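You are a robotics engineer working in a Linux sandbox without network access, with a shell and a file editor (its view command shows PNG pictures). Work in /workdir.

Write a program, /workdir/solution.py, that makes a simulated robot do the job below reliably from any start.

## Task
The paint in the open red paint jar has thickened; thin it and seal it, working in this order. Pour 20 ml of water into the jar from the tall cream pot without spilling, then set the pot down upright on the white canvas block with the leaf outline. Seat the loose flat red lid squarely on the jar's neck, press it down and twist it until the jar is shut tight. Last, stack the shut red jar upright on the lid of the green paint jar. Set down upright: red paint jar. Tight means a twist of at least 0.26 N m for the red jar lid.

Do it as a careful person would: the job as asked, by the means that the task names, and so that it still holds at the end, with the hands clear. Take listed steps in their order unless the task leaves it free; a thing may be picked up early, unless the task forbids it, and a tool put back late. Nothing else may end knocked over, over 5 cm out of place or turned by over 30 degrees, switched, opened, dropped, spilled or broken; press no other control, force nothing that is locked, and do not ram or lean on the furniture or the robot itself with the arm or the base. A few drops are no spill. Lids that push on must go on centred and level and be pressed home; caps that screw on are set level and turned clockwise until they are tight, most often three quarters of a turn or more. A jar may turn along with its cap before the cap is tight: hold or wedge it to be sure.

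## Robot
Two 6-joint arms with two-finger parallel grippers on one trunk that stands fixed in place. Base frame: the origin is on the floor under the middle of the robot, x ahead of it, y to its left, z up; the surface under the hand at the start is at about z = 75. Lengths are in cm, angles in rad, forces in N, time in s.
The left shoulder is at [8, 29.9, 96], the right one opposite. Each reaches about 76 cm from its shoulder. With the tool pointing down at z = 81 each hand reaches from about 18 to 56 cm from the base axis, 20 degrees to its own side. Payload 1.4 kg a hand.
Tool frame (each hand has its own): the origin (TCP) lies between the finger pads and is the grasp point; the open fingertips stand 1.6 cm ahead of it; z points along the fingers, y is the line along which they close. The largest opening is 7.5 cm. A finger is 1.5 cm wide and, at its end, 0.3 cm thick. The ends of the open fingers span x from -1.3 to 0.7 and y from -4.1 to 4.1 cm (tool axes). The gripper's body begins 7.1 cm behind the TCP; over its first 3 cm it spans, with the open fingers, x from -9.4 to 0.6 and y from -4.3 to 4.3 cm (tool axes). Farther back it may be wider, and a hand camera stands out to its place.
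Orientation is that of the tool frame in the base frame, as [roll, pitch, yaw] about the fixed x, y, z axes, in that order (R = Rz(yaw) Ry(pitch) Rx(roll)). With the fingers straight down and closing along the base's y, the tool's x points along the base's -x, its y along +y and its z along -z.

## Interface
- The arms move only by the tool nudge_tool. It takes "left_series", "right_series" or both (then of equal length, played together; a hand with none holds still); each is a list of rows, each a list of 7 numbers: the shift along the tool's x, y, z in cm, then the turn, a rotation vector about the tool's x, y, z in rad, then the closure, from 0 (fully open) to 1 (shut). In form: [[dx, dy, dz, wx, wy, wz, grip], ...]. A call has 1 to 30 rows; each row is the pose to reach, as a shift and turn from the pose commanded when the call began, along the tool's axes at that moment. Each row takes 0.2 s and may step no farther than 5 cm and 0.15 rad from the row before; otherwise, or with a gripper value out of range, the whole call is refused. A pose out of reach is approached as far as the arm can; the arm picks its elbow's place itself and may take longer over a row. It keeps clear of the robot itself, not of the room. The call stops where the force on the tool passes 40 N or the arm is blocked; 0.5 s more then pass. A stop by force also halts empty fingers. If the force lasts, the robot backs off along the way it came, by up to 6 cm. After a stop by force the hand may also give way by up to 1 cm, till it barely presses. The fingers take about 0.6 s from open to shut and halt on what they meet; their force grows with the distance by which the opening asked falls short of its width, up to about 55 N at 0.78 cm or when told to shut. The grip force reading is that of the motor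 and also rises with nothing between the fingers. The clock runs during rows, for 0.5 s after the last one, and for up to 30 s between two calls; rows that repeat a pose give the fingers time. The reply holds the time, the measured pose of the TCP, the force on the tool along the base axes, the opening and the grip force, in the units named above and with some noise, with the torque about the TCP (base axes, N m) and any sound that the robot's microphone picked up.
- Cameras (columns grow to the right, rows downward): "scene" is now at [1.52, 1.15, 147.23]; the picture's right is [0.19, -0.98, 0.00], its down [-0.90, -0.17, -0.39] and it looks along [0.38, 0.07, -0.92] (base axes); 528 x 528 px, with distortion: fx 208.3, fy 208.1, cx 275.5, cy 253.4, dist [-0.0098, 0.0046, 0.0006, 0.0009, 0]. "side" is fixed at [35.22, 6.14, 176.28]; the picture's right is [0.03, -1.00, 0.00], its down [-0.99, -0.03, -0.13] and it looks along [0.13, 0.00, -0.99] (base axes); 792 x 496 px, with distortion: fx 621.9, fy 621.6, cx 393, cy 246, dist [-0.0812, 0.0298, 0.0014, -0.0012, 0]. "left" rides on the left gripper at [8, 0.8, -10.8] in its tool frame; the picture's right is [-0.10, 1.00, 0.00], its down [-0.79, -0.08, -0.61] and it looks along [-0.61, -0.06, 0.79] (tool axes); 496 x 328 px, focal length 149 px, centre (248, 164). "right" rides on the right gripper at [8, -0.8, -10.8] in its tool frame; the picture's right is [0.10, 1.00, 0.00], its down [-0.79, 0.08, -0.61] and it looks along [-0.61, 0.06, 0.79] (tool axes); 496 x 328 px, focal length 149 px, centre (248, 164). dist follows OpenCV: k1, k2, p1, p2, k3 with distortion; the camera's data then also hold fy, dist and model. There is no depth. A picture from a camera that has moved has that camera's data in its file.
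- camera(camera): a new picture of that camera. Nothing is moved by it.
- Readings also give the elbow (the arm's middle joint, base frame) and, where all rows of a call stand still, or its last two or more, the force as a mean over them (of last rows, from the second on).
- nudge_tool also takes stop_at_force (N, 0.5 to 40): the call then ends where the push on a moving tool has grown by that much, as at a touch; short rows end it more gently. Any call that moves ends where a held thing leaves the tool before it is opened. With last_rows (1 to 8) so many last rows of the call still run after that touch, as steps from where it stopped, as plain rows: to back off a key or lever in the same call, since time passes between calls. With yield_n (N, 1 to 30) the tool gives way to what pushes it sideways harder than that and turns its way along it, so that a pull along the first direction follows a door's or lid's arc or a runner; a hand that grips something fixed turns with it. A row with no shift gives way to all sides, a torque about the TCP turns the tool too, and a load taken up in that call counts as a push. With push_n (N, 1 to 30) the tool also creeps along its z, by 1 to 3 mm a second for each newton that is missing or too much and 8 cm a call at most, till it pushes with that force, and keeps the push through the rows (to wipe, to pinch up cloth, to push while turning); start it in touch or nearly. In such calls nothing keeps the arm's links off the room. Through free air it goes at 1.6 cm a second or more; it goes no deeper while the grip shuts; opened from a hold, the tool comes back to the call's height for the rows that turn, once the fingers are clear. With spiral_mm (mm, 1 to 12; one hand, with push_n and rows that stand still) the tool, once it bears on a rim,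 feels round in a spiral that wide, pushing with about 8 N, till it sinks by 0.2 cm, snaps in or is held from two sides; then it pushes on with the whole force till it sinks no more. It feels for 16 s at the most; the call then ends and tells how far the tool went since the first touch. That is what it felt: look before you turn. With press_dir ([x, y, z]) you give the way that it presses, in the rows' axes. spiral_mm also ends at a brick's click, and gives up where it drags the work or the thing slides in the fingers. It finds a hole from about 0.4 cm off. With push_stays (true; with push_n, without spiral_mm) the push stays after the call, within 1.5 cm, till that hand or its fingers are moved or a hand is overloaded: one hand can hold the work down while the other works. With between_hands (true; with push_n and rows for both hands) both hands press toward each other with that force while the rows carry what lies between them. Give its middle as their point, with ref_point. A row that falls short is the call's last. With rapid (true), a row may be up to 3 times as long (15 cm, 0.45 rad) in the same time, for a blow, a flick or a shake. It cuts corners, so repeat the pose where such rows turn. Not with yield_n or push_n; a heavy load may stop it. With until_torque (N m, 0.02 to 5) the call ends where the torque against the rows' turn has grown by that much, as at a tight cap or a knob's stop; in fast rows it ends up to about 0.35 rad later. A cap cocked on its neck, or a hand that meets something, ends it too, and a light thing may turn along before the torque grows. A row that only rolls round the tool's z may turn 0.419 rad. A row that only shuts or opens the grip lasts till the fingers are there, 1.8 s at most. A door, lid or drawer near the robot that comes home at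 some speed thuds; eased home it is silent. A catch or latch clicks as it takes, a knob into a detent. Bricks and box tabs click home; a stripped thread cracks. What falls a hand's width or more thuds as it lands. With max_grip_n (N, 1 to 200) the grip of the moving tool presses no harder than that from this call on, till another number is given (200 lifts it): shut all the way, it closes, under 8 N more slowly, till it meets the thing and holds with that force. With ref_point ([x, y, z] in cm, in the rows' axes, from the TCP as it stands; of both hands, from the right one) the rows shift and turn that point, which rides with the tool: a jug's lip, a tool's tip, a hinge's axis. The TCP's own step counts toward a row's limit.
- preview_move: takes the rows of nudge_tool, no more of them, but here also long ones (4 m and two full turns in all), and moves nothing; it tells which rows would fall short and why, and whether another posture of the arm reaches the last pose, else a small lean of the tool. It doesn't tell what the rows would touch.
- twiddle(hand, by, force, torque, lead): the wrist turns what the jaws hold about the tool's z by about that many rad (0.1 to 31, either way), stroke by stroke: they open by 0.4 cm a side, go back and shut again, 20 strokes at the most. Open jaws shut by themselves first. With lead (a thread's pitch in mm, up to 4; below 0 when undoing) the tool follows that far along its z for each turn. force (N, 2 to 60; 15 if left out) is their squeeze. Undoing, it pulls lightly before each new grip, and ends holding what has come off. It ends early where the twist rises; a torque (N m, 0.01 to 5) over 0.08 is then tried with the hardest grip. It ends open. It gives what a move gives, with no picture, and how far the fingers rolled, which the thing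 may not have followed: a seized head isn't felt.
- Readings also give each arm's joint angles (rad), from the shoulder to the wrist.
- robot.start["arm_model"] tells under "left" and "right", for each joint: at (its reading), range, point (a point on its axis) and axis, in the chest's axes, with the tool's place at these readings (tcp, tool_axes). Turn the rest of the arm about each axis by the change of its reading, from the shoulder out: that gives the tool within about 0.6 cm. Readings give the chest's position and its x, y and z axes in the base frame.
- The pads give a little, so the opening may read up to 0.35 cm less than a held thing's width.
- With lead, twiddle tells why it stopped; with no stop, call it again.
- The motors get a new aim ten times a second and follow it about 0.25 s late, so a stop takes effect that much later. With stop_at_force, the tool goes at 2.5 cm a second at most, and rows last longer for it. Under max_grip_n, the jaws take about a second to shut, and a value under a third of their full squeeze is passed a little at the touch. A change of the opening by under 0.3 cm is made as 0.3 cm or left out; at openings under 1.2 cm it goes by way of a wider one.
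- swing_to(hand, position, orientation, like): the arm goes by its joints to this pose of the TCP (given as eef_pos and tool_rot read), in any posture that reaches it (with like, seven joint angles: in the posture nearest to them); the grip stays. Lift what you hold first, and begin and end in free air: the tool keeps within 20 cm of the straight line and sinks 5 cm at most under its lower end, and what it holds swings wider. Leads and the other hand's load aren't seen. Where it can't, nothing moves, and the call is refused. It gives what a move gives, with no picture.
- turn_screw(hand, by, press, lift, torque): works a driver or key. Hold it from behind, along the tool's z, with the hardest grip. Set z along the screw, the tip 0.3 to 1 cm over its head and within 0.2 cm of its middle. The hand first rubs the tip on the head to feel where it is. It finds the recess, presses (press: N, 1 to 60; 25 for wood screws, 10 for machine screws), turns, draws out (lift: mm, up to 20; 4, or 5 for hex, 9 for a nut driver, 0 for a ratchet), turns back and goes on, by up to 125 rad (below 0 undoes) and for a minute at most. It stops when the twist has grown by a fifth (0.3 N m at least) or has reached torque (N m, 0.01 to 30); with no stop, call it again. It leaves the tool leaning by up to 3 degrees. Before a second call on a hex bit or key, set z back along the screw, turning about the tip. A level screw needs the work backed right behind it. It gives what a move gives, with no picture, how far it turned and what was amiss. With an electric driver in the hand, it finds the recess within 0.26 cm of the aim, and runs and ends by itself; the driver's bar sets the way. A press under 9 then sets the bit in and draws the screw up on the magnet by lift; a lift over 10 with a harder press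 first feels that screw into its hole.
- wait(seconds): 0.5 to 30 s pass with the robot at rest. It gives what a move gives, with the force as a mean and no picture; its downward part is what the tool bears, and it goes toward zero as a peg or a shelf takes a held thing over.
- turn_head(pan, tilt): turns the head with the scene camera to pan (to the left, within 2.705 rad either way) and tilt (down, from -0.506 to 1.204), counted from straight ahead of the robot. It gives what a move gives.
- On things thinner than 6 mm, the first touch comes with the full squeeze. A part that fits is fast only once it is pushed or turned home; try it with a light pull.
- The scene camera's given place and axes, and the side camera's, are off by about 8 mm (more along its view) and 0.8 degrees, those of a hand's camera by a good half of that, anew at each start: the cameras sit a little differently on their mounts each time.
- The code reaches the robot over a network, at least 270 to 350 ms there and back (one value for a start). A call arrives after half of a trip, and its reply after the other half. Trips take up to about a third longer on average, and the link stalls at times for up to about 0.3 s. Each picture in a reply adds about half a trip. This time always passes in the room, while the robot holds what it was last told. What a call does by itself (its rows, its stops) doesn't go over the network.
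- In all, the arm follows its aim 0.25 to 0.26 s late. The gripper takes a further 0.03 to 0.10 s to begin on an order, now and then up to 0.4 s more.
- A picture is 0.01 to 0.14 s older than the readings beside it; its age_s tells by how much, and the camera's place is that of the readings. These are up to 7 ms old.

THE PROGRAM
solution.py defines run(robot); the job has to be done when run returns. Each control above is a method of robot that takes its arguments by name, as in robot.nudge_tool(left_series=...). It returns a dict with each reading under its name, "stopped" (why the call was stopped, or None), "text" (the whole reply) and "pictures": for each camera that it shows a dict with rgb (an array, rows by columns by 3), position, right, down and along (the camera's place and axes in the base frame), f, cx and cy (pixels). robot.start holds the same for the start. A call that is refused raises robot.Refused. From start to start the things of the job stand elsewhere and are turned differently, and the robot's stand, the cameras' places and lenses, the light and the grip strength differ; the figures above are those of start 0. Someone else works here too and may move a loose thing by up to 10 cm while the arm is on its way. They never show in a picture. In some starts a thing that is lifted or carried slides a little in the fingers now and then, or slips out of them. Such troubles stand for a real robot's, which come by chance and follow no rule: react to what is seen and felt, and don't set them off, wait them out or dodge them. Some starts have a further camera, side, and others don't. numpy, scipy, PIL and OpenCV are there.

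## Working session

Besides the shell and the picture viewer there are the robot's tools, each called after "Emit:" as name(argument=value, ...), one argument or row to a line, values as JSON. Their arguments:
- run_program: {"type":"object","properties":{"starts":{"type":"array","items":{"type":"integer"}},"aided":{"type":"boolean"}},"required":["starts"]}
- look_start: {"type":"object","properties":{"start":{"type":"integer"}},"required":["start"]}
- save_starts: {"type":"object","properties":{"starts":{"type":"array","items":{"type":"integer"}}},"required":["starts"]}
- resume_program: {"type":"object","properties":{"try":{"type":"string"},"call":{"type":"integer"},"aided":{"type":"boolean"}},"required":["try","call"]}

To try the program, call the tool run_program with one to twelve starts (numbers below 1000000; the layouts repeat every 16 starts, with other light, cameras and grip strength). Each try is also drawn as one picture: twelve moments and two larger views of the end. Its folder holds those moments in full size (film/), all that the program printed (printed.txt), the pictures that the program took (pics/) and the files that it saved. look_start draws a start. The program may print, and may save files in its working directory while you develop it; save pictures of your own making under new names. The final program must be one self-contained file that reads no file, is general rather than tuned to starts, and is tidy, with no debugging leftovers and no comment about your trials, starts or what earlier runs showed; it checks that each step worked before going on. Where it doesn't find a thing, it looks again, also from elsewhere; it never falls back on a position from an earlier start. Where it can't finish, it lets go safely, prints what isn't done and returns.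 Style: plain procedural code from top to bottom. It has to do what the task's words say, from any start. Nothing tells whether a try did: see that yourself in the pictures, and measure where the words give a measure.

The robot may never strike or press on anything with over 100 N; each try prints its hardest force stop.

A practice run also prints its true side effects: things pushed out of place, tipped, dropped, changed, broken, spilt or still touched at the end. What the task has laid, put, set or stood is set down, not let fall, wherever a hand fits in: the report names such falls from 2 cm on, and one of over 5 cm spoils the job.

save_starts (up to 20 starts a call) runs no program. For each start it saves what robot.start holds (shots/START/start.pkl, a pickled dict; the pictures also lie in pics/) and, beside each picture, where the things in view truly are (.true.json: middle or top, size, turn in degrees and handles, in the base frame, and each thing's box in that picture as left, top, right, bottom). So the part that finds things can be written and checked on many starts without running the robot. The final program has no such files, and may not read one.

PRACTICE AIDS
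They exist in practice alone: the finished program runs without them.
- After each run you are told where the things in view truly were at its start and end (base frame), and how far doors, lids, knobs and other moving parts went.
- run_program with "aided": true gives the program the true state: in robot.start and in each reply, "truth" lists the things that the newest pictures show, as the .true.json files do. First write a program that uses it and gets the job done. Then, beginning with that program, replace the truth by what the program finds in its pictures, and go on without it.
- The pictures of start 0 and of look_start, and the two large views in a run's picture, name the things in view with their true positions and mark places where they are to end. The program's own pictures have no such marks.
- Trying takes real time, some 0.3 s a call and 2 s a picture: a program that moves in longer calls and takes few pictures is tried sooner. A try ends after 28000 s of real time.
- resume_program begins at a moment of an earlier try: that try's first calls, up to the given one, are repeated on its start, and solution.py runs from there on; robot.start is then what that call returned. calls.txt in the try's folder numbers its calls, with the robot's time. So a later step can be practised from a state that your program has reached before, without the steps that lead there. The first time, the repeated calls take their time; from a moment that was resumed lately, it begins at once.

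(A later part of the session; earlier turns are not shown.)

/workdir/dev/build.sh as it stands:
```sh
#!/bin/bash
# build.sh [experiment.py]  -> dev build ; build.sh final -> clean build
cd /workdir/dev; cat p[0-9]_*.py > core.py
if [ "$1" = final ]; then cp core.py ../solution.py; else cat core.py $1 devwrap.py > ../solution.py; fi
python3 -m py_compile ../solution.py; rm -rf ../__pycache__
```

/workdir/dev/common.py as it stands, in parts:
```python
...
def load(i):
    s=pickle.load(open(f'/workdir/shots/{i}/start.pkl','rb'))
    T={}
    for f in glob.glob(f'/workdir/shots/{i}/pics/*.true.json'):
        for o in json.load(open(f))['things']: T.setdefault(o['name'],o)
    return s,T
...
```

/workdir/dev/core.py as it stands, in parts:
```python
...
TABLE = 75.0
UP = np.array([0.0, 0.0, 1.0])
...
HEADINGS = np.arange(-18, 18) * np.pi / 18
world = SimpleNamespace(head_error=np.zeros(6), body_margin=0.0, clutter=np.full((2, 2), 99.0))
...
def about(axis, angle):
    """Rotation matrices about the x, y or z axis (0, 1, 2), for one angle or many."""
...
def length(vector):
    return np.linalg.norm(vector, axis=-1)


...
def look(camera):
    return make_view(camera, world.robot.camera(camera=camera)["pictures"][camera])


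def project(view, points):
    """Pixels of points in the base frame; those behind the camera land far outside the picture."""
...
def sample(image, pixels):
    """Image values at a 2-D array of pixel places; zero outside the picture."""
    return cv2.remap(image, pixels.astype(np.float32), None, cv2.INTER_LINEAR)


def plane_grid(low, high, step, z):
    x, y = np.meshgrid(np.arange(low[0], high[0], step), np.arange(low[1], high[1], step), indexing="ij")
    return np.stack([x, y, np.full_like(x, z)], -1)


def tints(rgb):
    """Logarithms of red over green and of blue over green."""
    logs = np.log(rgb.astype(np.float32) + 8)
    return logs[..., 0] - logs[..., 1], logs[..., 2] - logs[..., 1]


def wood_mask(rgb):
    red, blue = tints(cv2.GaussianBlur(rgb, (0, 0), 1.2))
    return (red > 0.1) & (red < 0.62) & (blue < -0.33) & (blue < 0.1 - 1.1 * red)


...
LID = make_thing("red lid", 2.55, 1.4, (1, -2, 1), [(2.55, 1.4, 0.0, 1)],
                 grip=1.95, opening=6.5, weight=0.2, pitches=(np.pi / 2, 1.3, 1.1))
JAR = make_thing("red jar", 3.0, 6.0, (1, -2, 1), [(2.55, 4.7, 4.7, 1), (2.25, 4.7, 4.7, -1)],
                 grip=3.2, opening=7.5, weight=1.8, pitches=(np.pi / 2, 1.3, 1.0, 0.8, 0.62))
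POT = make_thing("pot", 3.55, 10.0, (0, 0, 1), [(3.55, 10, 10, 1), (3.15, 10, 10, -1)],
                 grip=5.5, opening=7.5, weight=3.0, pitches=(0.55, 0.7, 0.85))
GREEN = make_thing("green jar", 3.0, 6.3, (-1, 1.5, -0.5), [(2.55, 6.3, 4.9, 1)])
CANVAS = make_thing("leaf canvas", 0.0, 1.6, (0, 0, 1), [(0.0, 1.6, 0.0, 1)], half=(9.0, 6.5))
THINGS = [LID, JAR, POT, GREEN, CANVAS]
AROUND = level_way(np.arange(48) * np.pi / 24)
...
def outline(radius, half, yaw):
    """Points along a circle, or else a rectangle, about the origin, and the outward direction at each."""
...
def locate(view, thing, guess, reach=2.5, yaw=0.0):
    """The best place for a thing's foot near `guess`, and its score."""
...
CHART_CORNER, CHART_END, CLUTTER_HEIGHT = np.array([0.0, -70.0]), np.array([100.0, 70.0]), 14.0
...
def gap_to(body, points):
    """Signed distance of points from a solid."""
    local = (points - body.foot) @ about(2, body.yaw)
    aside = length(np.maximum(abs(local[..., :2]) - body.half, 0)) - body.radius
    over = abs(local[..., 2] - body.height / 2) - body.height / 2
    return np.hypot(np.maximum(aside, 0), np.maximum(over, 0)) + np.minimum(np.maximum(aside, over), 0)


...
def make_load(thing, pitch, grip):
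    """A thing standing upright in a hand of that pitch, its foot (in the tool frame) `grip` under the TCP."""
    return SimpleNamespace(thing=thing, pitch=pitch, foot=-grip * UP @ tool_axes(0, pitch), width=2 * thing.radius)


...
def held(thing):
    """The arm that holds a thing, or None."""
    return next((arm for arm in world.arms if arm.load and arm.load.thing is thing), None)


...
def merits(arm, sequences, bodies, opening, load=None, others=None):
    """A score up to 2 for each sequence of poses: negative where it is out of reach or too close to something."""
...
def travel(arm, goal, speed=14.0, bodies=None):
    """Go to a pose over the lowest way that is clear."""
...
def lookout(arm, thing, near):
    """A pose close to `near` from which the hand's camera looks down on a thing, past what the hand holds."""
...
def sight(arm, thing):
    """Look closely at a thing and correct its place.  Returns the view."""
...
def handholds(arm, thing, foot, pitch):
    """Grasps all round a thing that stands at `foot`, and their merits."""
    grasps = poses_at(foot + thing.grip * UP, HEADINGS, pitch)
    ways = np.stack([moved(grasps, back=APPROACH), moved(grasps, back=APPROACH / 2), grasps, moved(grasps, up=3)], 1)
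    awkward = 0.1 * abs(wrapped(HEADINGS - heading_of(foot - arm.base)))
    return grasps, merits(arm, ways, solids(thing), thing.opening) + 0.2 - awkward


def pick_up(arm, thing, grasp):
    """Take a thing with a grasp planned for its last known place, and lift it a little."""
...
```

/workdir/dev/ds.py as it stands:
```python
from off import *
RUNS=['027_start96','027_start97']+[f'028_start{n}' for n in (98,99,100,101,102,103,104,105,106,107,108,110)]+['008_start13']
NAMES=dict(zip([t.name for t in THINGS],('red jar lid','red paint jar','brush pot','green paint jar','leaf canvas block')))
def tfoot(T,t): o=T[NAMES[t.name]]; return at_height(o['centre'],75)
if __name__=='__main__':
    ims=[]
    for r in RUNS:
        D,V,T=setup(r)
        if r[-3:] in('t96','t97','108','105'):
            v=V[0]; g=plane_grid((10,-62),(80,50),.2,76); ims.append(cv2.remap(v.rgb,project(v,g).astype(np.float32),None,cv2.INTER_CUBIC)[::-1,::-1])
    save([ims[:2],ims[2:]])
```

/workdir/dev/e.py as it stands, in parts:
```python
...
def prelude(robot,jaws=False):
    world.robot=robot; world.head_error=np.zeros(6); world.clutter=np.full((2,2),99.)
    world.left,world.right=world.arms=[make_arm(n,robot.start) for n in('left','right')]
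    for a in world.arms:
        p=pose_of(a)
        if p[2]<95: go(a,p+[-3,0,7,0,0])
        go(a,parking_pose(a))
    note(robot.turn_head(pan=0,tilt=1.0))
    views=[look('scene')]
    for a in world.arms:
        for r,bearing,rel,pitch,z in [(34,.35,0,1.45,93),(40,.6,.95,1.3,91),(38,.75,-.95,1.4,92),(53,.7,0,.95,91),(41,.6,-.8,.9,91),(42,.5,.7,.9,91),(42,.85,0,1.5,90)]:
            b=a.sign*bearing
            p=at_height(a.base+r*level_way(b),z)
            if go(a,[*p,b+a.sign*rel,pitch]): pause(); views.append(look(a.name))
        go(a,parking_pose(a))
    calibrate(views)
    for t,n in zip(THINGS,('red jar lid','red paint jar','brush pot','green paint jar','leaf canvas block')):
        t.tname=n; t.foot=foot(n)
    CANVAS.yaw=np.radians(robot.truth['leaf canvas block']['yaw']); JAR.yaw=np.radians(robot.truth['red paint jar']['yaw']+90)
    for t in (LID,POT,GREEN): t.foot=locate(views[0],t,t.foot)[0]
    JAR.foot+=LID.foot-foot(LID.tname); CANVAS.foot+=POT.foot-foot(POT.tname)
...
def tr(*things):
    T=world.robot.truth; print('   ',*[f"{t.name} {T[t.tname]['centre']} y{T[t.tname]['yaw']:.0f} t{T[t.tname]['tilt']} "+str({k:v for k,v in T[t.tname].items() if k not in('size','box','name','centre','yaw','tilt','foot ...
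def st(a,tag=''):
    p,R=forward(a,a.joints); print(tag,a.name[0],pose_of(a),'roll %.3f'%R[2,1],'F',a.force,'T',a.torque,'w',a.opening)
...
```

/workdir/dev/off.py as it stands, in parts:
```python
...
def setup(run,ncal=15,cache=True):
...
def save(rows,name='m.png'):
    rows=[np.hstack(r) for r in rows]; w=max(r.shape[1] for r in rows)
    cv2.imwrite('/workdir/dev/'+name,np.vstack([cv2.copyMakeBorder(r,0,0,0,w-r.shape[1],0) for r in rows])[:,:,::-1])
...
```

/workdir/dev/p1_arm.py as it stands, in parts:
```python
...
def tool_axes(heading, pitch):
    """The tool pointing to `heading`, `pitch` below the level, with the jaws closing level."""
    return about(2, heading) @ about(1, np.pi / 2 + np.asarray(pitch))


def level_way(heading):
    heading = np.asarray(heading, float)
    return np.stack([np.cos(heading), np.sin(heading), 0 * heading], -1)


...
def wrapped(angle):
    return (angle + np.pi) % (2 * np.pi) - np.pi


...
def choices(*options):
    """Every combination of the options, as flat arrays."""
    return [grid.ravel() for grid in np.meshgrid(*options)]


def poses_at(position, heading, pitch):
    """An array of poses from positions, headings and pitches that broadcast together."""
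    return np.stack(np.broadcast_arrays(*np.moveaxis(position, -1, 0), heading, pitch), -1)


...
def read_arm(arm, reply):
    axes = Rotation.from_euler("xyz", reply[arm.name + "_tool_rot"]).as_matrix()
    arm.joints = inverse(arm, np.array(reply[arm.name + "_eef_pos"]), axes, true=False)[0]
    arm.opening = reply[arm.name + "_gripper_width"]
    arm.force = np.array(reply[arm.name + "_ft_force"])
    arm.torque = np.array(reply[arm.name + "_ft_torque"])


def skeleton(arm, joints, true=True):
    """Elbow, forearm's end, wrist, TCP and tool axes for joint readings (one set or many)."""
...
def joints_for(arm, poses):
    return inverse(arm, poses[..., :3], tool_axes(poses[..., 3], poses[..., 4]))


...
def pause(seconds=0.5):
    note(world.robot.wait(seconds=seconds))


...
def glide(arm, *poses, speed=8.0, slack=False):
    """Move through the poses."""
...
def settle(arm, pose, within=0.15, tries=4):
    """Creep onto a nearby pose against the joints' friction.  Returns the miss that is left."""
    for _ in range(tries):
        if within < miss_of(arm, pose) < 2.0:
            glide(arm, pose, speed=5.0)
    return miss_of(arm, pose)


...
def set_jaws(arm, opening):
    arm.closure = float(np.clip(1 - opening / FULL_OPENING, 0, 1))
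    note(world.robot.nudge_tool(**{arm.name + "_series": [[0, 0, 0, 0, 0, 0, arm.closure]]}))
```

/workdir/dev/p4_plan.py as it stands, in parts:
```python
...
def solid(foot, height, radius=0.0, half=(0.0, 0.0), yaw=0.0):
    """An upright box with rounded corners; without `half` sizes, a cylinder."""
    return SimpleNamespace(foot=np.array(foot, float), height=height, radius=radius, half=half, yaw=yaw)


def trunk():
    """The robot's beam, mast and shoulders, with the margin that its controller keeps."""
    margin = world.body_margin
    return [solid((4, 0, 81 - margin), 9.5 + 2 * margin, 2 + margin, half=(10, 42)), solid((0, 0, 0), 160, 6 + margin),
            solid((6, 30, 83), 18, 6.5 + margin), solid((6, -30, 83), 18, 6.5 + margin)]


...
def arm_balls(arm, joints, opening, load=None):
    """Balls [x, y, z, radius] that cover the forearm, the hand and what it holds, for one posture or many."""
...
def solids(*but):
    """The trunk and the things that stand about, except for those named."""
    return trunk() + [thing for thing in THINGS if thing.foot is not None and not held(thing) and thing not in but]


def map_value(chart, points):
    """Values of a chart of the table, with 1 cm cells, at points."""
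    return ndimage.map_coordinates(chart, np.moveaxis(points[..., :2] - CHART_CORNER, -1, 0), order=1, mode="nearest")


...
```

```bash
cd /workdir/dev && cat > p6_survey.py <<'E'
# ---------------------------------------------------------------- surveying the table

def colours_of(rgb):
    """Where a picture is red, green, pale, white and wooden, and its brightness relative to the wood's."""
    red, blue = tints(cv2.GaussianBlur(rgb, (0, 0), 0.7))
    wood = wood_mask(rgb)
    light = rgb[..., 1] / np.median(rgb[..., 1][wood]) if wood.any() else rgb[..., 1] / 128
    pale = (abs(red) < 0.22) & (blue > -0.33)
    return SimpleNamespace(red=(red > 0.4) & (red + blue > 0.25), green=red < -0.2, pale=pale, white=pale & (light > 1.3),
                           wood=wood, light=light)


def chart_points(z):
    return plane_grid(CHART_CORNER, CHART_END, CELL, z)


def charted(view, image, height):
    """A picture drawn onto the level plane at that height over the table."""
    return sample(image.astype(np.float32), project(view, chart_points(TABLE + height)))


def mean_between(chart, inner, outer, half=(0.0, 0.0), yaw=0.0):
    """A chart's mean at these distances round each cell, or round a rectangle centred there."""
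    size = CELL * np.ceil((outer + np.hypot(*half)) / CELL)
    local = plane_grid((-size, -size), (size + CELL / 2, size + CELL / 2), CELL, 0) @ about(2, yaw)
    distance = length(np.maximum(abs(local[..., :2]) - half, 0))
    kernel = (distance >= inner) & (distance <= outer)
    return cv2.filter2D(chart, -1, kernel / kernel.sum())


def covered_by(view, body, margin):
    """The pixels that a solid covers in a picture."""
    rim = body.foot + outline(body.radius and body.radius + margin, np.add(body.half, margin), body.yaw)[0]
    hull = cv2.convexHull(np.round(project(view, np.r_[rim, rim + body.height * UP])).astype(np.int32))
    return cv2.fillConvexPoly(np.zeros(view.rgb.shape[:2], np.uint8), hull, 1) > 0


def disc_scores(view, mask, light, height):
    """How much each cell looks like the middle of a lid: a disc of one even colour."""
    mask, light = charted(view, mask, height), charted(view, np.log(light + 0.05), height)
    uneven = np.sqrt(abs(mean_between(light ** 2, 0, 1.8) - mean_between(light, 0, 1.8) ** 2))
    return mean_between(mask, 0, 2.1) - mean_between(mask, 3.3, 4.3) - 4 * uneven


def place_scores(view, seen, thing):
    """How much (up to about 1) each cell looks like the foot of a thing, for each way that it may be turned."""
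    if thing is CANVAS:
        white, wood = charted(view, seen.white, thing.height), charted(view, seen.wood, thing.height)
        return {yaw: mean_between(white - wood, 0, 0, thing.half, yaw) + mean_between(wood - white, 0.5, 2, thing.half, yaw) - 0.3
                for yaw in HEADINGS[:18]}
    if thing is POT:
        light, pale = charted(view, np.log(seen.light + 0.05), thing.height), charted(view, seen.pale, thing.height)
        scores = 3 * (mean_between(light, 3.1, 3.6) - mean_between(light, 0, 2.7)) * mean_between(pale, 0, 3.4) ** 4
    elif thing is JAR and not world.capped:
        lid = covered_by(view, LID, 1.0) if LID.foot is not None and not held(LID) else False
        red = charted(view, seen.red & ~np.array(lid), 2.5)
        scores = 1.5 * mean_between(red, 0, 2.7) - 4 * mean_between(red, 4.8, 6)
    else:
        scores = disc_scores(view, seen.green if thing is GREEN else seen.red, seen.light, thing.height)
    return {thing.yaw: scores}
E
cat > t22.py <<'E'
from ds import *
import core
core.CELL=CELL=1/3; world.capped=False
import time
for r in RUNS[:-1]:
    D,V,T=setup(r); v=V[0]; seen=colours_of(v.rgb); out=[]; t0=time.time()
    P=chart_points(75)
    reach=np.min([length(P[...,:2]-a.base[:2]) for a in world.arms],0)<72
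    for t in THINGS: t.foot=None
    for t in THINGS:
        S=place_scores(v,seen,t); ys=list(S); A=np.array([S[y] for y in ys])*reach
        k=np.unravel_index(A.argmax(),A.shape); t.foot=P[k[1:]]; t.yaw=ys[k[0]]
        far=length(P-t.foot)>(7 if t is not CANVAS else 15)
        k2=np.unravel_index((A*far).argmax(),A.shape)
        out.append('%s %.2f/%.2f %s'%(t.name[-4:],A.max(),A[k2],np.round((t.foot-tfoot(T,t))[:2],1)))
    print(r[-3:],*out,'%.1fs'%(time.time()-t0))
E
./build.sh final; python3 t22.py
```

```text
t96  lid 0.96/0.61 [ 1.  -1.1]  jar 1.24/0.02 [ 1.  -1.9] pot 3.05/1.94 [-31.1  47.2]  jar 0.79/0.71 [ 0.7 -2.1] nvas 1.56/0.44 [-0.1 -1.2] 0.4s
t97  lid 0.93/0.42 [-0.5  0.3]  jar 1.45/0.54 [-0.6  0.4] pot 3.10/1.96 [-13.6  76.6]  jar 0.91/0.00 [-0.7  0.5] nvas 1.09/1.03 [ 38.1 -23.5] 0.4s
t98  lid 0.95/0.58 [ 0.5 -0.3]  jar 0.94/0.15 [ 1.  -0.4] pot 1.43/1.36 [ 1.  -0.2]  jar 0.79/0.69 [ 0.5 -0.3] nvas 1.51/1.41 [ 0.6 -0.3] 0.4s
t99  lid 0.91/0.43 [-1.3 -0. ]  jar 1.22/0.55 [-0.9  0.3] pot 1.64/1.62 [ 32.9 -48.4]  jar 0.83/0.68 [-1.3 -0. ] nvas 1.65/1.39 [-1.   0.2] 0.4s
100  lid 0.92/0.58 [ 1.  -0.7]  jar 0.97/0.00 [ 1.2 -0.8] pot 3.01/1.72 [-33.  68.]  jar 0.80/0.72 [ 0.3 -0.7] nvas 1.53/0.75 [ 0.4 -0.5] 0.4s
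101  lid 0.94/0.62 [-0.1 -0. ]  jar 0.98/0.08 [ 0.5 -0.1] pot 3.20/1.69 [-26.5  66.9]  jar 0.78/0.70 [-0.1 -0.3] nvas 1.56/1.41 [-0.4  0.1] 0.4s
102  lid 0.93/0.56 [-0.3  0.5]  jar 1.45/0.22 [-0.9 -0.1] pot 2.61/1.92 [-25.5  48.9]  jar 0.82/0.69 [-0.3  0.1] nvas 1.59/0.62 [0.2 0.1] 0.4s
103  lid 0.89/0.77 [0.  0.4]  jar 1.35/0.19 [-0.2  0.8] pot 2.88/1.44 [-32.3  76.8]  jar 0.78/0.65 [0. 1.] nvas 1.61/0.61 [0.6 0.5] 0.4s
104  lid 0.93/0.65 [-0.2 -0. ]  jar 1.29/0.00 [ 0.1 -0.1] pot 3.21/1.99 [-13.2  59.7]  jar 0.84/0.75 [-0.2 -0.3] nvas 1.62/0.38 [-0.3 -0.1] 0.4s
105  lid 0.95/0.26 [-0.3 -1.3]  jar 0.82/0.00 [ 0.7 -2. ] pot 3.10/1.79 [-15.9  61.3]  jar 0.85/0.72 [-0.6 -2.3] nvas 1.64/1.11 [-1.8 -1.7] 0.4s
106  lid 0.94/0.60 [ 0.2 -0. ]  jar 1.09/0.12 [0.7 0.1] pot 1.63/1.54 [ 0.7 -0. ]  jar 0.81/0.70 [ 0.2 -0. ] nvas 1.58/0.91 [0.4 0.1] 0.4s
107  lid 0.94/0.55 [ 0.7 -0.1]  jar 0.92/0.00 [ 1.3 -0. ] pot 3.11/1.72 [-24.5  57. ]  jar 0.82/0.70 [ 0.3 -0.7] nvas 1.44/0.73 [ 0.  -0.7] 0.4s
108  lid 0.92/0.30 [ 0.7 -0.6]  jar 1.44/0.16 [ 0.4 -0.5] pot 3.33/2.18 [-14.2  85.8]  jar 0.85/0.00 [ 0.2 -0.5] nvas 1.37/1.02 [52.3  3.6] 0.4s
110  lid 0.96/0.55 [ 0.  -0.3]  jar 0.92/0.18 [ 0.5 -0.5] pot 1.91/1.53 [0.9 0.4]  jar 0.85/0.67 [ 0.  -0.7] nvas 1.59/0.87 [-0.1 -0.7] 0.4s
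```

```bash
cd /workdir/dev && cat > t23.py <<'E'
from ds import *
rows=[]
for r in ('027_start96','027_start97','028_start107','028_start110','028_start108'):
    D,V,T=setup(r); row=[]
    for name in ('leaf canvas block','flower canvas block'):
        if name not in T: continue
        c=np.array(T[name]['centre']); g=plane_grid(c-12,c+12,.16,76.6)
        best=[]
        for v in V:
            u=project(v,g); ins=((u>0)&(u<v.rgb.shape[1::-1])).all(-1).mean()
            w=(sample(v.rgb,u).min(-1)>150).mean()
            best.append((w*ins*(1 if v.arm else 0)/length(v.position-c)**.3,v.call,v))
        best.sort(key=lambda b:-b[0])
        for v in [V[0]]+[b[2] for b in best[:3]]:
            im=cv2.remap(v.rgb,project(v,g).astype(np.float32),None,cv2.INTER_CUBIC)[::-1,::-1].copy()[:150,:150]
            cv2.putText(im,f'{v.camera[0]}{v.call}',(2,12),0,.45,(0,0,255),1); row.append(im)
    rows.append(row)
save(rows)
E
python3 t23.py
```

```text
(no output)
```

View /workdir/dev/m.png

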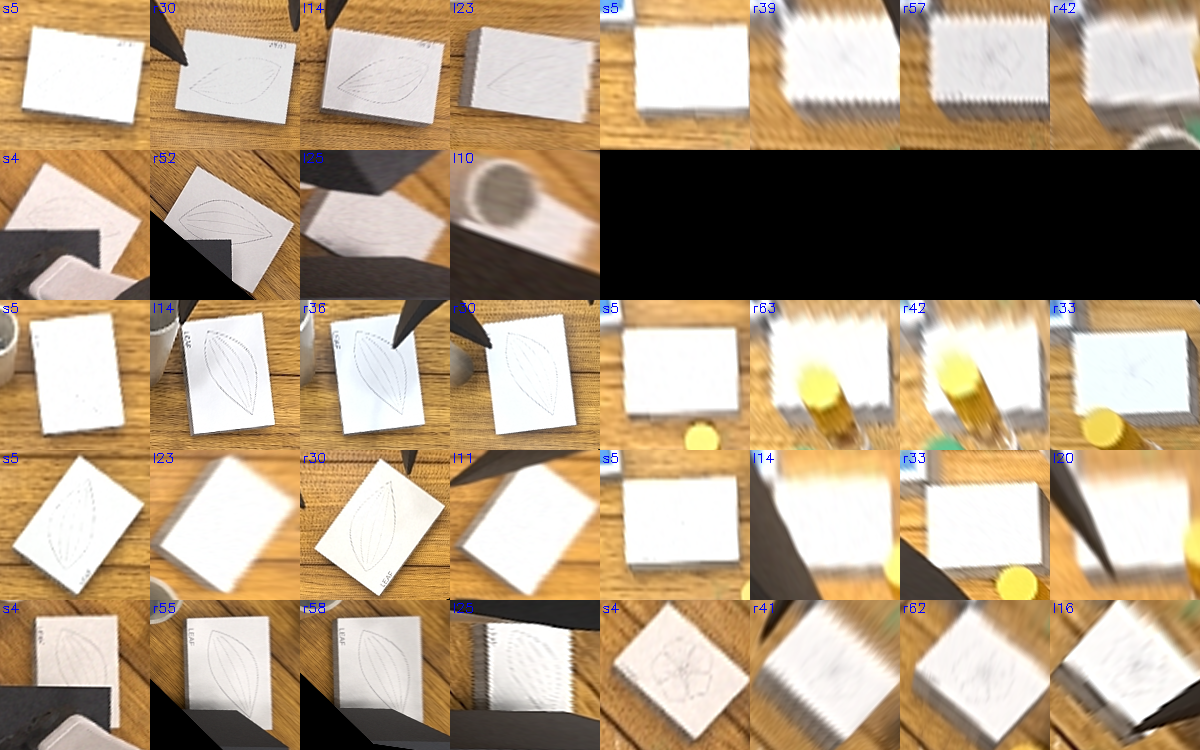

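```bash
cd /workdir/dev && cat > p6_survey.py <<'E'
# ---------------------------------------------------------------- surveying the table

def colours_of(rgb):
    """Where a picture is red, green, pale, white and wooden, and its brightness relative to the wood's."""
    red, blue = tints(cv2.GaussianBlur(rgb, (0, 0), 0.7))
    wood = wood_mask(rgb)
    light = rgb[..., 1] / (np.median(rgb[..., 1][wood]) if wood.any() else 128)
    pale = (abs(red) < 0.22) & (blue > -0.33)
    return SimpleNamespace(red=(red > 0.4) & (red + blue > 0.25), green=red < -0.2, pale=pale, white=pale & (light > 1.25), wood=wood)


def chart_points(z=TABLE):
    return plane_grid(CHART_CORNER, CHART_END, CELL, z)


def charted(view, image, height=0.0):
    """A picture drawn onto the level plane at that height over the table."""
    return sample(image.astype(np.float32), project(view, chart_points(TABLE + height)))


def mean_between(chart, inner, outer, half=(0.0, 0.0), yaw=0.0):
    """A chart's mean at these distances round each cell, or round a rectangle centred there."""
    size = CELL * np.ceil((outer + np.hypot(*half)) / CELL)
    local = plane_grid((-size, -size), (size + CELL / 2, size + CELL / 2), CELL, 0) @ about(2, yaw)
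    distance = length(np.maximum(abs(local[..., :2]) - half, 0))
    kernel = (distance >= inner) & (distance <= outer)
    return cv2.filter2D(chart, -1, kernel / kernel.sum())


def hull_of(pixels, shape):
    hull = cv2.convexHull(np.round(pixels).astype(np.int32))
    return cv2.fillConvexPoly(np.zeros(shape[:2], np.uint8), hull, 1) > 0


def covered_by(view, bodies, margin):
    """The pixels that solids cover in a picture."""
    mask = np.zeros(view.rgb.shape[:2], bool)
    for body in bodies:
        rim = outline(0 if any(body.half) else 1, np.add(body.half, body.radius), body.yaw)
        rim = body.foot + rim[0] * (1 if any(body.half) else body.radius) + margin * rim[1]
        pixels = project(view, np.r_[rim, rim + body.height * UP])
        if pixels.min() > -1e4:
            mask |= hull_of(pixels, mask.shape)
    return mask


def robot_solids():
    """The trunk and the arms."""
    bodies = trunk()
    for arm in world.arms:
        upper = np.c_[np.linspace(arm.base, skeleton(arm, arm.joints)[0], 6), np.full(6, 6.0)]
        bodies += [solid(ball[:3] - ball[3] * UP, 2 * ball[3], ball[3])
                   for ball in np.r_[upper, arm_balls(arm, arm.joints, arm.opening, arm.load)]]
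    return bodies


def place_scores(view, seen, thing):
    """How much (up to about 1) the colours round each cell fit a thing standing there, and the turn that fits best."""
    if thing is CANVAS:
        known = charted(view, ~covered_by(view, robot_solids(), 0.0), thing.height)
        white = known * charted(view, seen.white * 1.0 - seen.wood, thing.height)
        scores = np.array([sum(sign * mean_between(white, *band, thing.half, yaw) / (mean_between(known, *band, thing.half, yaw) + 0.15)
                               for sign, band in ((0.7, (0, 0)), (-0.5, (0.5, 2)))) for yaw in HEADINGS[:18]])
        return scores.max(0), HEADINGS[scores.argmax(0)]
    if thing is POT:
        scores = mean_between(charted(view, seen.pale, thing.height), 0, 3.4) - mean_between(charted(view, seen.white, thing.height), 0, 2.7)
    elif thing is JAR and not world.capped:
        red = charted(view, seen.red & ~covered_by(view, [body for body in solids() if body is LID], 1.0), 2.5)
        scores = 1.3 * mean_between(red, 0, 2.7) - 4 * mean_between(red, 4.8, 6)
    else:
        colour = charted(view, seen.green if thing is GREEN else seen.red, thing.height)
        scores = mean_between(colour, 0, 2.1) - mean_between(colour, 3.3, 4.3)
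    return scores, np.full(scores.shape, thing.yaw)


def search(view, thing):
    """Look for a thing all over the table within the hands' reach.  Returns whether it was found."""
    points, found = chart_points(), []
    reach = np.min([length(points[..., :2] - arm.base[:2]) for arm in world.arms], 0)
    scores, yaws = place_scores(view, colours_of(view.rgb), thing)
    scores = scores * world.table * (reach < 72)
    for place in world.wrong_canvases if thing is CANVAS else []:
        scores[length(points - place) < 8] = 0
    while scores.max() > 0.55 and len(found) < 12:
        n = np.unravel_index(scores.argmax(), scores.shape)
        foot, rim = locate(view, thing, points[n], 1.5, yaws[n])
        if thing is CANVAS:
            found.append((scores[n] - reach[n] / 100, points[n], yaws[n]))
        elif thing is JAR and not world.capped:
            found.append((scores[n], points[n], yaws[n]))
        elif rim > 0.3:
            found.append((rim, foot, yaws[n]))
        scores[length(points - points[n]) < (12 if thing is CANVAS else 2)] = 0
    if found:
        _, thing.foot, thing.yaw = max(found, key=lambda entry: entry[0])
    world.found = found
    return bool(found)


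def chart_table(view):
    """Chart the table's top: the hull of the wood in a picture."""
    wood = ndimage.binary_opening(charted(view, wood_mask(view.rgb)) > 0.5, iterations=3)
    world.table = hull_of(np.argwhere(wood)[:, ::-1], wood.shape)


def chart_clutter(view):
    """Chart how far each cell is from other things on the table, and from anything but bare table in plain view."""
    wood = charted(view, wood_mask(view.rgb)) > 0.5
    known, robot = [charted(view, covered_by(view, bodies, 2.0)) > 0 for bodies in (solids()[len(trunk()):], robot_solids())]
    seen = charted(view, np.ones(view.rgb.shape[:2])) > 0.99
    clutter = ndimage.binary_opening(world.table & seen & ~wood & ~known & ~robot, iterations=3)
    world.clutter = CELL * ndimage.distance_transform_edt(~clutter) if clutter.any() else np.full(clutter.shape, 99.0)
    world.bare = CELL * ndimage.distance_transform_edt(world.table & seen & ~clutter & ~robot)
E
sed -i 's/^CHART_CORNER, CHART_END, CLUTTER_HEIGHT = .*/CHART_CORNER, CHART_END, CELL, CLUTTER_HEIGHT = np.array([0.0, -80.0]), np.array([100.0, 80.0]), 1 \/ 3, 14.0/; s/Values of a chart of the table, with 1 cm cells, at points./Values of a chart of the table at points./; s/np.moveaxis(points\[..., :2\] - CHART_CORNER, -1, 0), order=1/np.moveaxis((points[..., :2] - CHART_CORNER) \/ CELL, -1, 0), order=1/' p4_plan.py
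sed -i 's/^world = SimpleNamespace(.*/world = SimpleNamespace(head_error=np.zeros(6), body_margin=0.0, clutter=np.full((2, 2), 99.0), wrong_canvases=[], capped=False)/' p1_arm.py
cat > t22.py <<'E'
from ds import *
import time
ims=[]
for r in RUNS[:-1]:
    D,V,T=setup(r); v=V[0]; out=[]; t0=time.time()
    for a in world.arms: read_arm(a,D['log'][v.call-2]['reply'])
    for t in THINGS: t.foot=None
    chart_table(v)
    for t in THINGS:
        ok=search(v,t); f=sorted(world.found,key=lambda e:-e[0]); sec=[e[0] for e in f if length(e[1]-f[0][1])>4]
        out.append('%s %.2f/%.2f %s'%(t.name[-4:],f[0][0],(sec+[0])[0],np.round((t.foot-tfoot(T,t))[:2],1)) if ok else t.name+' NONE')
    chart_clutter(v)
    print(r[-3:],*out,'%.0f'%np.degrees(wrapped(2*(CANVAS.yaw-np.radians(T['leaf canvas block']['yaw'])))/2),'%.1fs'%(time.time()-t0))
    im=sample(v.rgb,project(v,chart_points())); im[world.clutter==0]=(255,0,255); im[(world.bare==0)&(world.clutter>0)]//=3
    if r[-3:] in('t96','t97','t98','108','103','107'): ims.append(im[::-1,::-1][:,30:-30])
save([ims[:3],ims[3:]])
E
./build.sh final; python3 t22.py
```

```text
t96  lid 0.95/0.79 [ 1.2 -1.2]  jar 1.08/0.00 [ 1.  -1.9] pot 0.81/0.00 [ 1.1 -1.2]  jar 0.87/0.52 [ 0.1 -2.1] nvas 0.59/0.00 [-0.1 -1.2] -4 4.1s
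t97  lid 0.95/0.85 [-0.3  0.4]  jar 1.26/0.00 [-0.6  0.4] pot 0.83/0.00 [-0.6  0.4]  jar 0.86/0.00 [-0.1  0.4] nvas 0.69/0.01 [-0.2  0.5] 2 3.4s
t98  lid 0.91/0.63 [ 1.  -0.2]  jar 0.82/0.00 [ 1.  -0.4] pot 0.78/0.00 [ 1.  -0.2]  jar 0.84/0.49 [ 0.6 -0.4] nvas 0.59/0.00 [ 0.9 -0.3] -1 4.7s
t99  lid 0.92/0.68 [-0.9  0.2]  jar 1.05/0.61 [-0.9  0.3] pot 0.83/0.00 [-0.7  0.4]  jar 0.85/0.47 [-1.4  0.1] nvas 0.66/0.18 [-1.   0.2] -2 4.9s
100  lid 0.92/0.66 [ 1.1 -0.4]  jar 0.84/0.00 [ 1.2 -0.8] pot 0.79/0.00 [ 0.7 -0.5]  jar 0.86/0.50 [ 1.3 -0.8] nvas 0.50/0.00 [ 0.4 -0.5] -2 3.2s
101  lid 0.93/0.71 [ 0.3 -0.1]  jar 0.85/0.00 [ 0.5 -0.1] pot 0.82/0.00 [-0.   0.1]  jar 0.88/0.53 [-0.3 -0.3] nvas 0.54/0.00 [-0.4  0.1] 2 5.1s
102  lid 0.90/0.73 [-0.   0.3]  jar 1.26/0.00 [-0.9 -0.1] pot 0.85/0.00 [0.3 0.6]  jar 0.77/0.43 [-0.3  0.4] nvas 0.56/0.00 [0.2 0.1] 3 3.6s
103  lid 0.93/0.70 [0.2 0.4]  jar 1.17/0.00 [-0.2  0.8] pot 0.84/0.00 [0.3 0.8]  jar 0.85/0.47 [0.8 0.7] nvas 0.68/0.00 [0.6 0.5] -2 3.0s
104  lid 0.95/0.76 [0.2 0. ]  jar 1.11/0.00 [ 0.1 -0.1] pot 0.77/0.00 [-0.   0.2]  jar 0.86/0.55 [-0.4 -0.3] nvas 0.65/0.00 [-0.3 -0.1] 2 3.5s
105  lid 0.96/0.55 [ 0.1 -1.3]  jar 0.71/0.00 [ 0.7 -2. ] pot 0.90/0.00 [-0.8 -1.1]  jar 0.86/0.53 [-1.  -2.3] nvas 0.72/0.00 [-1.8 -1.7] -4 4.6s
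106  lid 0.89/0.63 [0.7 0.1]  jar 0.94/0.00 [0.7 0.1] pot 0.81/0.00 [0.7 0.1]  jar 0.81/0.47 [ 0.1 -0.1] nvas 0.65/-0.05 [0.4 0.1] 3 4.6s
107  lid 0.97/0.69 [ 0.9 -0.1]  jar 0.79/0.00 [ 1.3 -0. ] pot 0.86/0.00 [ 0.5 -0.4]  jar 0.90/0.55 [ 0.2 -0.8] nvas 0.54/-0.14 [ 0.  -0.7] 2 4.8s
108  lid 0.94/0.79 [ 0.8 -0.6]  jar 1.25/0.00 [ 0.4 -0.5] pot 0.85/0.00 [ 0.4 -0.6]  jar 0.80/0.00 [ 0.3 -0.5] nvas 0.71/0.22 [ 0.6 -0.4] -2 3.2s
110  lid 0.95/0.70 [ 0.6 -0.3]  jar 0.80/0.00 [ 0.5 -0.5] pot 0.94/0.00 [0.9 0.4]  jar 0.82/0.50 [-0.  -0.8] nvas 0.62/-0.07 [-0.1 -0.7] -4 3.8s
```

View /workdir/dev/m.png

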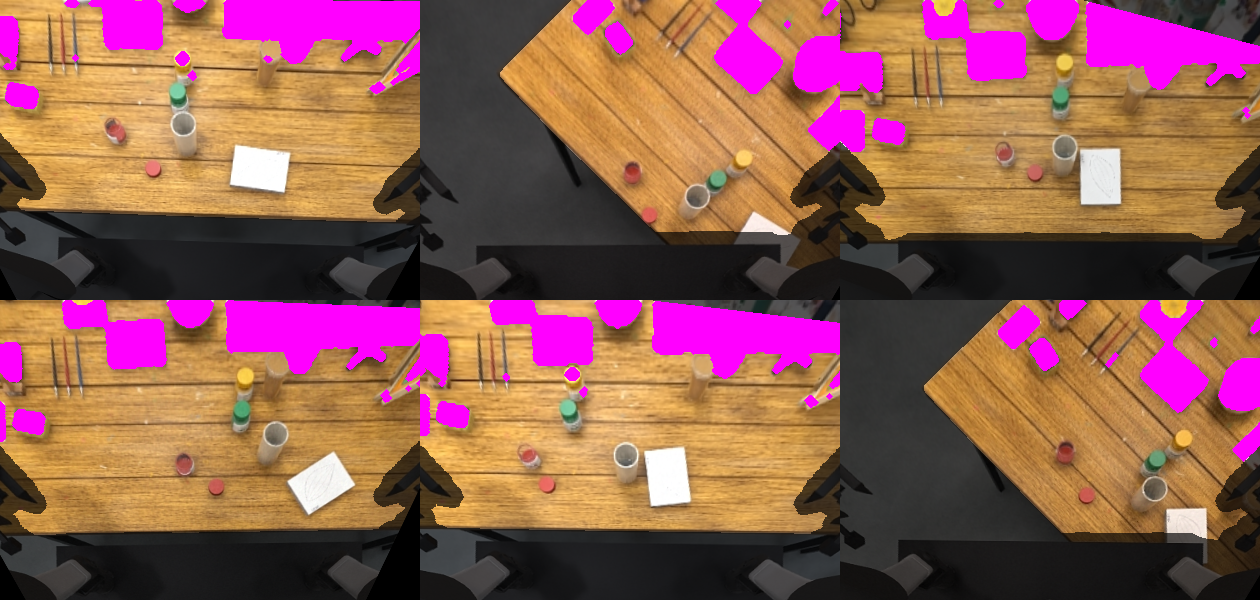

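```bash
cd /workdir/dev && python3 - <<'E'
s=open('p6_survey.py').read()
s=s.replace('''    """Where a picture is red, green, pale, white and wooden, and its brightness relative to the wood's."""
''','''    """Where a picture is red, green, pale, white, wooden and plainly wooden, and how light it is."""
''')
s=s.replace('''    light = rgb[..., 1] / (np.median(rgb[..., 1][wood]) if wood.any() else 128)
    pale = (abs(red) < 0.22) & (blue > -0.33)
    return SimpleNamespace(red=(red > 0.4) & (red + blue > 0.25), green=red < -0.2, pale=pale, white=pale & (light > 1.25), wood=wood)
''','''    light = np.log(rgb[..., 1] + 8.0)
    off = [image - (np.median(image[wood]) if wood.any() else 0) for image in (red, blue, light)]
    pale = (abs(red) < 0.22) & (blue > -0.33)
    return SimpleNamespace(red=(red > 0.4) & (red + blue > 0.25), green=red < -0.2, pale=pale, white=pale & (off[2] > 0.21),
                           wood=wood, plain=wood & (abs(off[1]) < 0.22) & (off[2] < 0.3), light=light)
''')
s=s.replace('''        scores = mean_between(colour, 0, 2.1) - mean_between(colour, 3.3, 4.3)
''','''        light = charted(view, seen.light, thing.height)
        uneven = np.sqrt(abs(mean_between(light ** 2, 0, 1.6) - mean_between(light, 0, 1.6) ** 2))
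        scores = mean_between(colour, 0, 2.1) - mean_between(colour, 3.3, 4.3) - 2 * uneven
''')
s=s.replace("found.append((rim, foot, yaws[n]))","found.append((scores[n] + rim, foot, yaws[n]))")
s=s.replace("""    wood = charted(view, wood_mask(view.rgb)) > 0.5
    known""","""    wood = charted(view, colours_of(view.rgb).plain) > 0.5
    known""")
s=s.replace("ndimage.binary_opening(world.table & seen & ~wood & ~known & ~robot, iterations=3)","ndimage.binary_opening(world.table & seen & ~wood & ~known & ~robot, iterations=4)")
open('p6_survey.py','w').write(s)
E
./build.sh final; python3 t22.py | cut -c1-150; python3 - <<'E'
import json,glob
for n in range(16):
    T={}
    for f in glob.glob(f'/workdir/shots/{n}/pics/*.true.json'):
        d=json.load(open(f)); d=d if isinstance(d,list) else d.get('things',d)
        for o in d: T[o['name']]=o
    print(n,T['red paint jar']['centre'][:2],'bare',round((T['red paint jar']['yaw']+90)%360),end=' | ')
E
```

```text
t96  lid 1.94/1.58 [ 1.2 -1.2]  jar 1.08/0.00 [ 1.  -1.9] pot 1.81/0.00 [ 1.1 -1.2]  jar 1.69/1.25 [ 0.1 -2.1] nvas 0.59/0.00 [-0.1 -1.2] -4 4.2s
t97  lid 1.92/1.55 [-0.3  0.4]  jar 1.26/0.00 [-0.6  0.4] pot 1.83/0.00 [-0.6  0.4]  jar 1.82/0.00 [-0.2  0.4] nvas 0.69/0.01 [-0.2  0.5] 2 3.2s
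t98  lid 1.89/1.43 [ 1.  -0.2]  jar 0.82/0.00 [ 1.  -0.4] pot 1.78/0.00 [ 1.  -0.3]  jar 1.69/1.21 [ 0.6 -0.4] nvas 0.59/0.00 [ 0.9 -0.3] -1 4.6s
t99  lid 1.87/1.40 [-0.9  0.2]  jar 1.05/0.61 [-0.9  0.3] pot 1.83/0.00 [-0.7  0.4]  jar 1.76/1.19 [-1.4  0.1] nvas 0.66/0.18 [-1.   0.2] -2 4.9s
100  lid 1.89/1.47 [ 1.1 -0.4]  jar 0.84/0.00 [ 1.2 -0.8] pot 1.79/0.00 [ 0.7 -0.5]  jar 1.74/1.25 [ 1.3 -0.8] nvas 0.50/0.00 [ 0.4 -0.5] -2 3.2s
101  lid 1.91/1.51 [ 0.3 -0.1]  jar 0.85/0.00 [ 0.5 -0.1] pot 1.82/0.00 [-0.   0.2]  jar 1.72/1.26 [-0.3 -0.3] nvas 0.54/0.00 [-0.4  0.1] 2 5.0s
102  lid 1.87/1.49 [-0.   0.3]  jar 1.26/0.00 [-0.9 -0.1] pot 1.85/0.00 [0.3 0.6]  jar 1.67/1.16 [-0.3  0.4] nvas 0.56/0.00 [0.2 0.1] 3 3.4s
103  lid 1.87/1.59 [0.2 0.4]  jar 1.17/0.00 [-0.2  0.8] pot 1.84/0.00 [0.3 0.8]  jar 1.71/1.16 [0.7 0.7] nvas 0.68/0.00 [0.6 0.5] -2 2.9s
104  lid 1.92/1.60 [0.2 0. ]  jar 1.11/0.00 [ 0.1 -0.1] pot 1.77/0.00 [-0.   0.2]  jar 1.78/1.32 [-0.4 -0.4] nvas 0.65/0.00 [-0.3 -0.1] 2 3.6s
105  lid 1.94/1.13 [ 0.1 -1.3]  jar 0.71/0.00 [ 0.7 -2. ] pot 1.89/0.00 [-0.8 -1.1]  jar 1.78/1.27 [-1.  -2.3] nvas 0.72/0.00 [-1.8 -1.7] -4 4.7s
106  lid 1.86/1.45 [0.7 0.1]  jar 0.94/0.00 [0.7 0.1] pot 1.81/0.00 [0.7 0.1]  jar 1.69/1.19 [ 0.2 -0.1] nvas 0.65/-0.05 [0.4 0.1] 3 4.7s
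107  lid 1.94/1.42 [ 0.9 -0.1]  jar 0.79/0.00 [ 1.3 -0. ] pot 1.86/0.00 [ 0.5 -0.4]  jar 1.78/1.28 [ 0.3 -0.8] nvas 0.54/-0.14 [ 0.  -0.7] 2 4.9s
108  lid 1.90/1.41 [ 0.8 -0.6]  jar 1.25/0.00 [ 0.4 -0.5] pot 1.85/0.00 [ 0.5 -0.6]  jar 1.73/0.00 [ 0.3 -0.5] nvas 0.71/0.22 [ 0.6 -0.4] -2 3.2s
110  lid 1.94/1.45 [ 0.6 -0.3]  jar 0.80/0.00 [ 0.5 -0.5] pot 1.94/0.00 [0.9 0.4]  jar 1.74/1.19 [-0.1 -0.7] nvas 0.62/-0.07 [-0.1 -0.7] -4 3.9s
0 [53.0, 31.9] bare 279 | 1 [41.3, -1.4] bare 178 | 2 [46.0, 14.7] bare 75 | 3 [38.9, 24.0] bare 102 | 4 [50.8, -2.9] bare 344 | 5 [46.5, 13.8] bare 11 | 6 [49.6, 34.4] bare 220 | 7 [43.5, 7.5] bare 141 | 8 [41.2, 10.4] bare 266 | 9 [51.6, 23.0] bare 41 | 10 [43.6, 17.9] bare 91 | 11 [45.4, 32.7] bare 350 | 12 [46.6, -4.5] bare 183 | 13 [37.1, 8.5] bare 277 | 14 [43.8, 24.2] bare 30 | 15 [48.9, 38.1] bare 316 | 
```

View /workdir/dev/m.png

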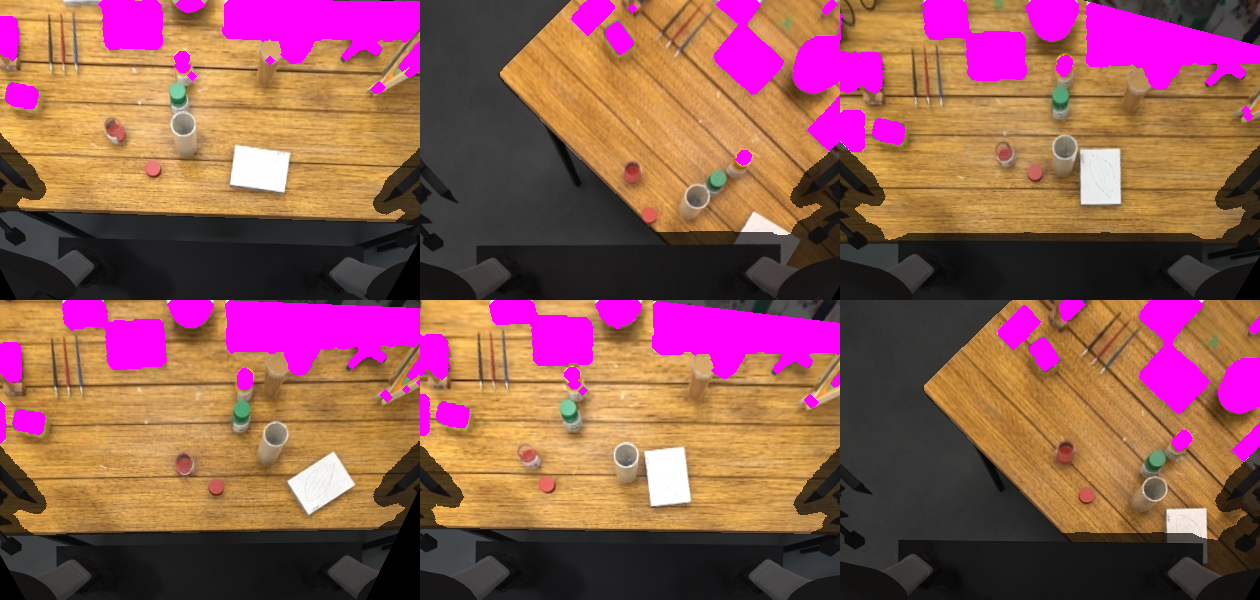

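```bash
cd /workdir/dev && python3 - <<'E'
s=open('p6_survey.py').read()
a=s.index("def chart_clutter")
s=s[:a]+'''def chart_clutter(view):
    """Chart how far each cell is from other things on the table, and from anything but bare table in plain view."""
    robot, things = covered_by(view, robot_solids(), 2.0), covered_by(view, solids()[len(trunk()):], 2.0)
    table = hull_of(project(view, chart_points()[world.table]), robot.shape)
    strange = table & ~colours_of(view.rgb).plain & ~robot & ~things
    clutter = np.any([ndimage.binary_opening(charted(view, strange, z) > 0.5, iterations=4) for z in (0, 3, 6)], 0)
    world.clutter = CELL * ndimage.distance_transform_edt(~clutter) if clutter.any() else np.full(clutter.shape, 99.0)
    world.bare = CELL * ndimage.distance_transform_edt(world.table & ~clutter & (charted(view, ~robot) > 0.99))
'''
open('p6_survey.py','w').write(s)
E
cat > p7_pour.py <<'E'


# ---------------------------------------------------------------- pouring

TILTS = np.array([0.0, 0.3, 0.6, 0.9, 1.15, 1.3, 1.5])


def pouring_poses(load, foot, heading, tilt, gap=0.0):
    """Poses that roll the held pot over the near rim of the jar at `foot`, till its lip is low over the mouth."""
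    tilt = np.asarray(tilt, float)
    gap, overhang = gap + np.interp(tilt, (0, 1.15), (1.5, 0.7)), np.interp(tilt, (0, 1.15, 1.5), (6, 3.65, 3.15))
    ahead = overhang * np.sin(tilt) - gap * np.cos(tilt) - 2.6
    up = overhang * np.cos(tilt) + gap * np.sin(tilt) + JAR.height
    lip = foot + ahead[..., None] * level_way(heading) + up[..., None] * UP
    in_hand = load.foot + np.array([POT.radius, 0, POT.height]) @ tool_axes(0, load.pitch)
    return poses_at(lip - tool_axes(heading, load.pitch + tilt) @ in_hand, heading, load.pitch + tilt)


def watching_pose(arm, foot, side, others):
    """A pose from which the camera looks level at the jar from that side, clear of the other arm's balls, or None."""
    distance, height, askew, pitch = choices((15, 18, 21, 24), (4.0, 5.5), (-0.75, -0.55, 0.55, 0.75), (0.5, 0.65, 0.8))
    eyes = foot + distance[:, None] * level_way(side) + height[:, None] * UP
    poses = poses_at(eyes - tool_axes(side + np.pi + askew, pitch) @ arm.mount[0], side + np.pi + askew, pitch)
    bodies = solids(JAR, POT)
    scores = merits(arm, poses[:, None], bodies + [solid(foot, JAR.height, JAR.radius + 1)], 0.0, others=others)
    lines = np.linspace(foot + 2 * UP + 2.5 * AROUND[::12, None], eyes, 12).transpose(2, 0, 1, 3).reshape(len(eyes), -1, 3)
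    clear = np.min([gap_to(body, lines).min(1) for body in bodies], 0) > 0.3
    scores = np.where(clear & (scores > 0), scores + 4 - distance * np.cos(askew) / 6 - height / 10, 0)
    return poses[scores.argmax()] if scores.max() > 0 else None
E
cat > e13.py <<'E'
def experiment(robot):
    prelude(robot)
    L,R=world.left,world.right
    load=make_load(POT,0.55,POT.grip)
    seq=pouring_poses(load,JAR.foot,HEADINGS[:,None],TILTS)
    m=merits(R,seq,solids(JAR,POT),7,load); print('pour',np.degrees(HEADINGS[m>0]),m[m>0])
    n=m.argmax(); h=HEADINGS[n]
    others=arm_balls(R,joints_for(R,seq[n])[0],7,load)
    ws={s:watching_pose(L,JAR.foot,s,others) for s in HEADINGS}
    ok=[s for s in ws if ws[s] is not None]; print('watch',np.degrees(ok),'bare',np.degrees(JAR.yaw))
    s=min(ok,key=lambda s:abs(wrapped(s-JAR.yaw))); w=ws[s]; print(np.degrees(h),np.degrees(s),w)
    g,m=handholds(R,POT,POT.foot,0.55)
    pick_up(R,POT,g[m.argmax()])
    travel(L,lookout(L,JAR,w)); sight(L,JAR); set_jaws(L,0); travel(L,w); settle(L,w); pause(); look('left')
    travel(R,pouring_poses(R.load,JAR.foot,h,0.),speed=8); pause(); look('left')
    glide(R,*pouring_poses(R.load,JAR.foot,h,[.3,.6,.9,1.1],.6),speed=10); settle(R,pouring_poses(R.load,JAR.foot,h,1.1,.6)); st(R); pause(); look('left'); look('right'); look('scene')
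    for t in (1.2,1.25,1.3,1.34,1.38):
        p=pouring_poses(R.load,JAR.foot,h,t); glide(R,p,speed=6); st(R,f'{t} {p}'); look('left'); pause(2); look('left')
    look('scene')
    glide(R,*pouring_poses(R.load,JAR.foot,h,[1.15,.9,.6,.3,0]),speed=12); look('left'); pause(2); look('left'); tr(JAR,POT)
    f=JAR.foot+(-3,-14,0)
    travel(R,pouring_poses(R.load,f,h,0.)); glide(R,*pouring_poses(R.load,f,h,[.3,.6,.9,1.15,1.5,1.75]),speed=12); pause(4); look('left')
E
sed -i "s/world.clutter=np.full((2,2),99.)$/world.clutter=np.full((2,2),99.)/" x0.py; cat x0.py e13.py > e.py; ./build.sh e.py; python3 t22.py | tail -2 | cut -c1-150
```

```text
108  lid 1.90/1.41 [ 0.8 -0.6]  jar 1.25/0.00 [ 0.4 -0.5] pot 1.85/0.00 [ 0.5 -0.6]  jar 1.73/0.00 [ 0.3 -0.5] nvas 0.71/0.22 [ 0.6 -0.4] -2 3.5s
110  lid 1.94/1.45 [ 0.6 -0.3]  jar 0.80/0.00 [ 0.5 -0.5] pot 1.94/0.00 [0.9 0.4]  jar 1.74/1.19 [-0.1 -0.7] nvas 0.62/-0.07 [-0.1 -0.7] -4 4.0s
```

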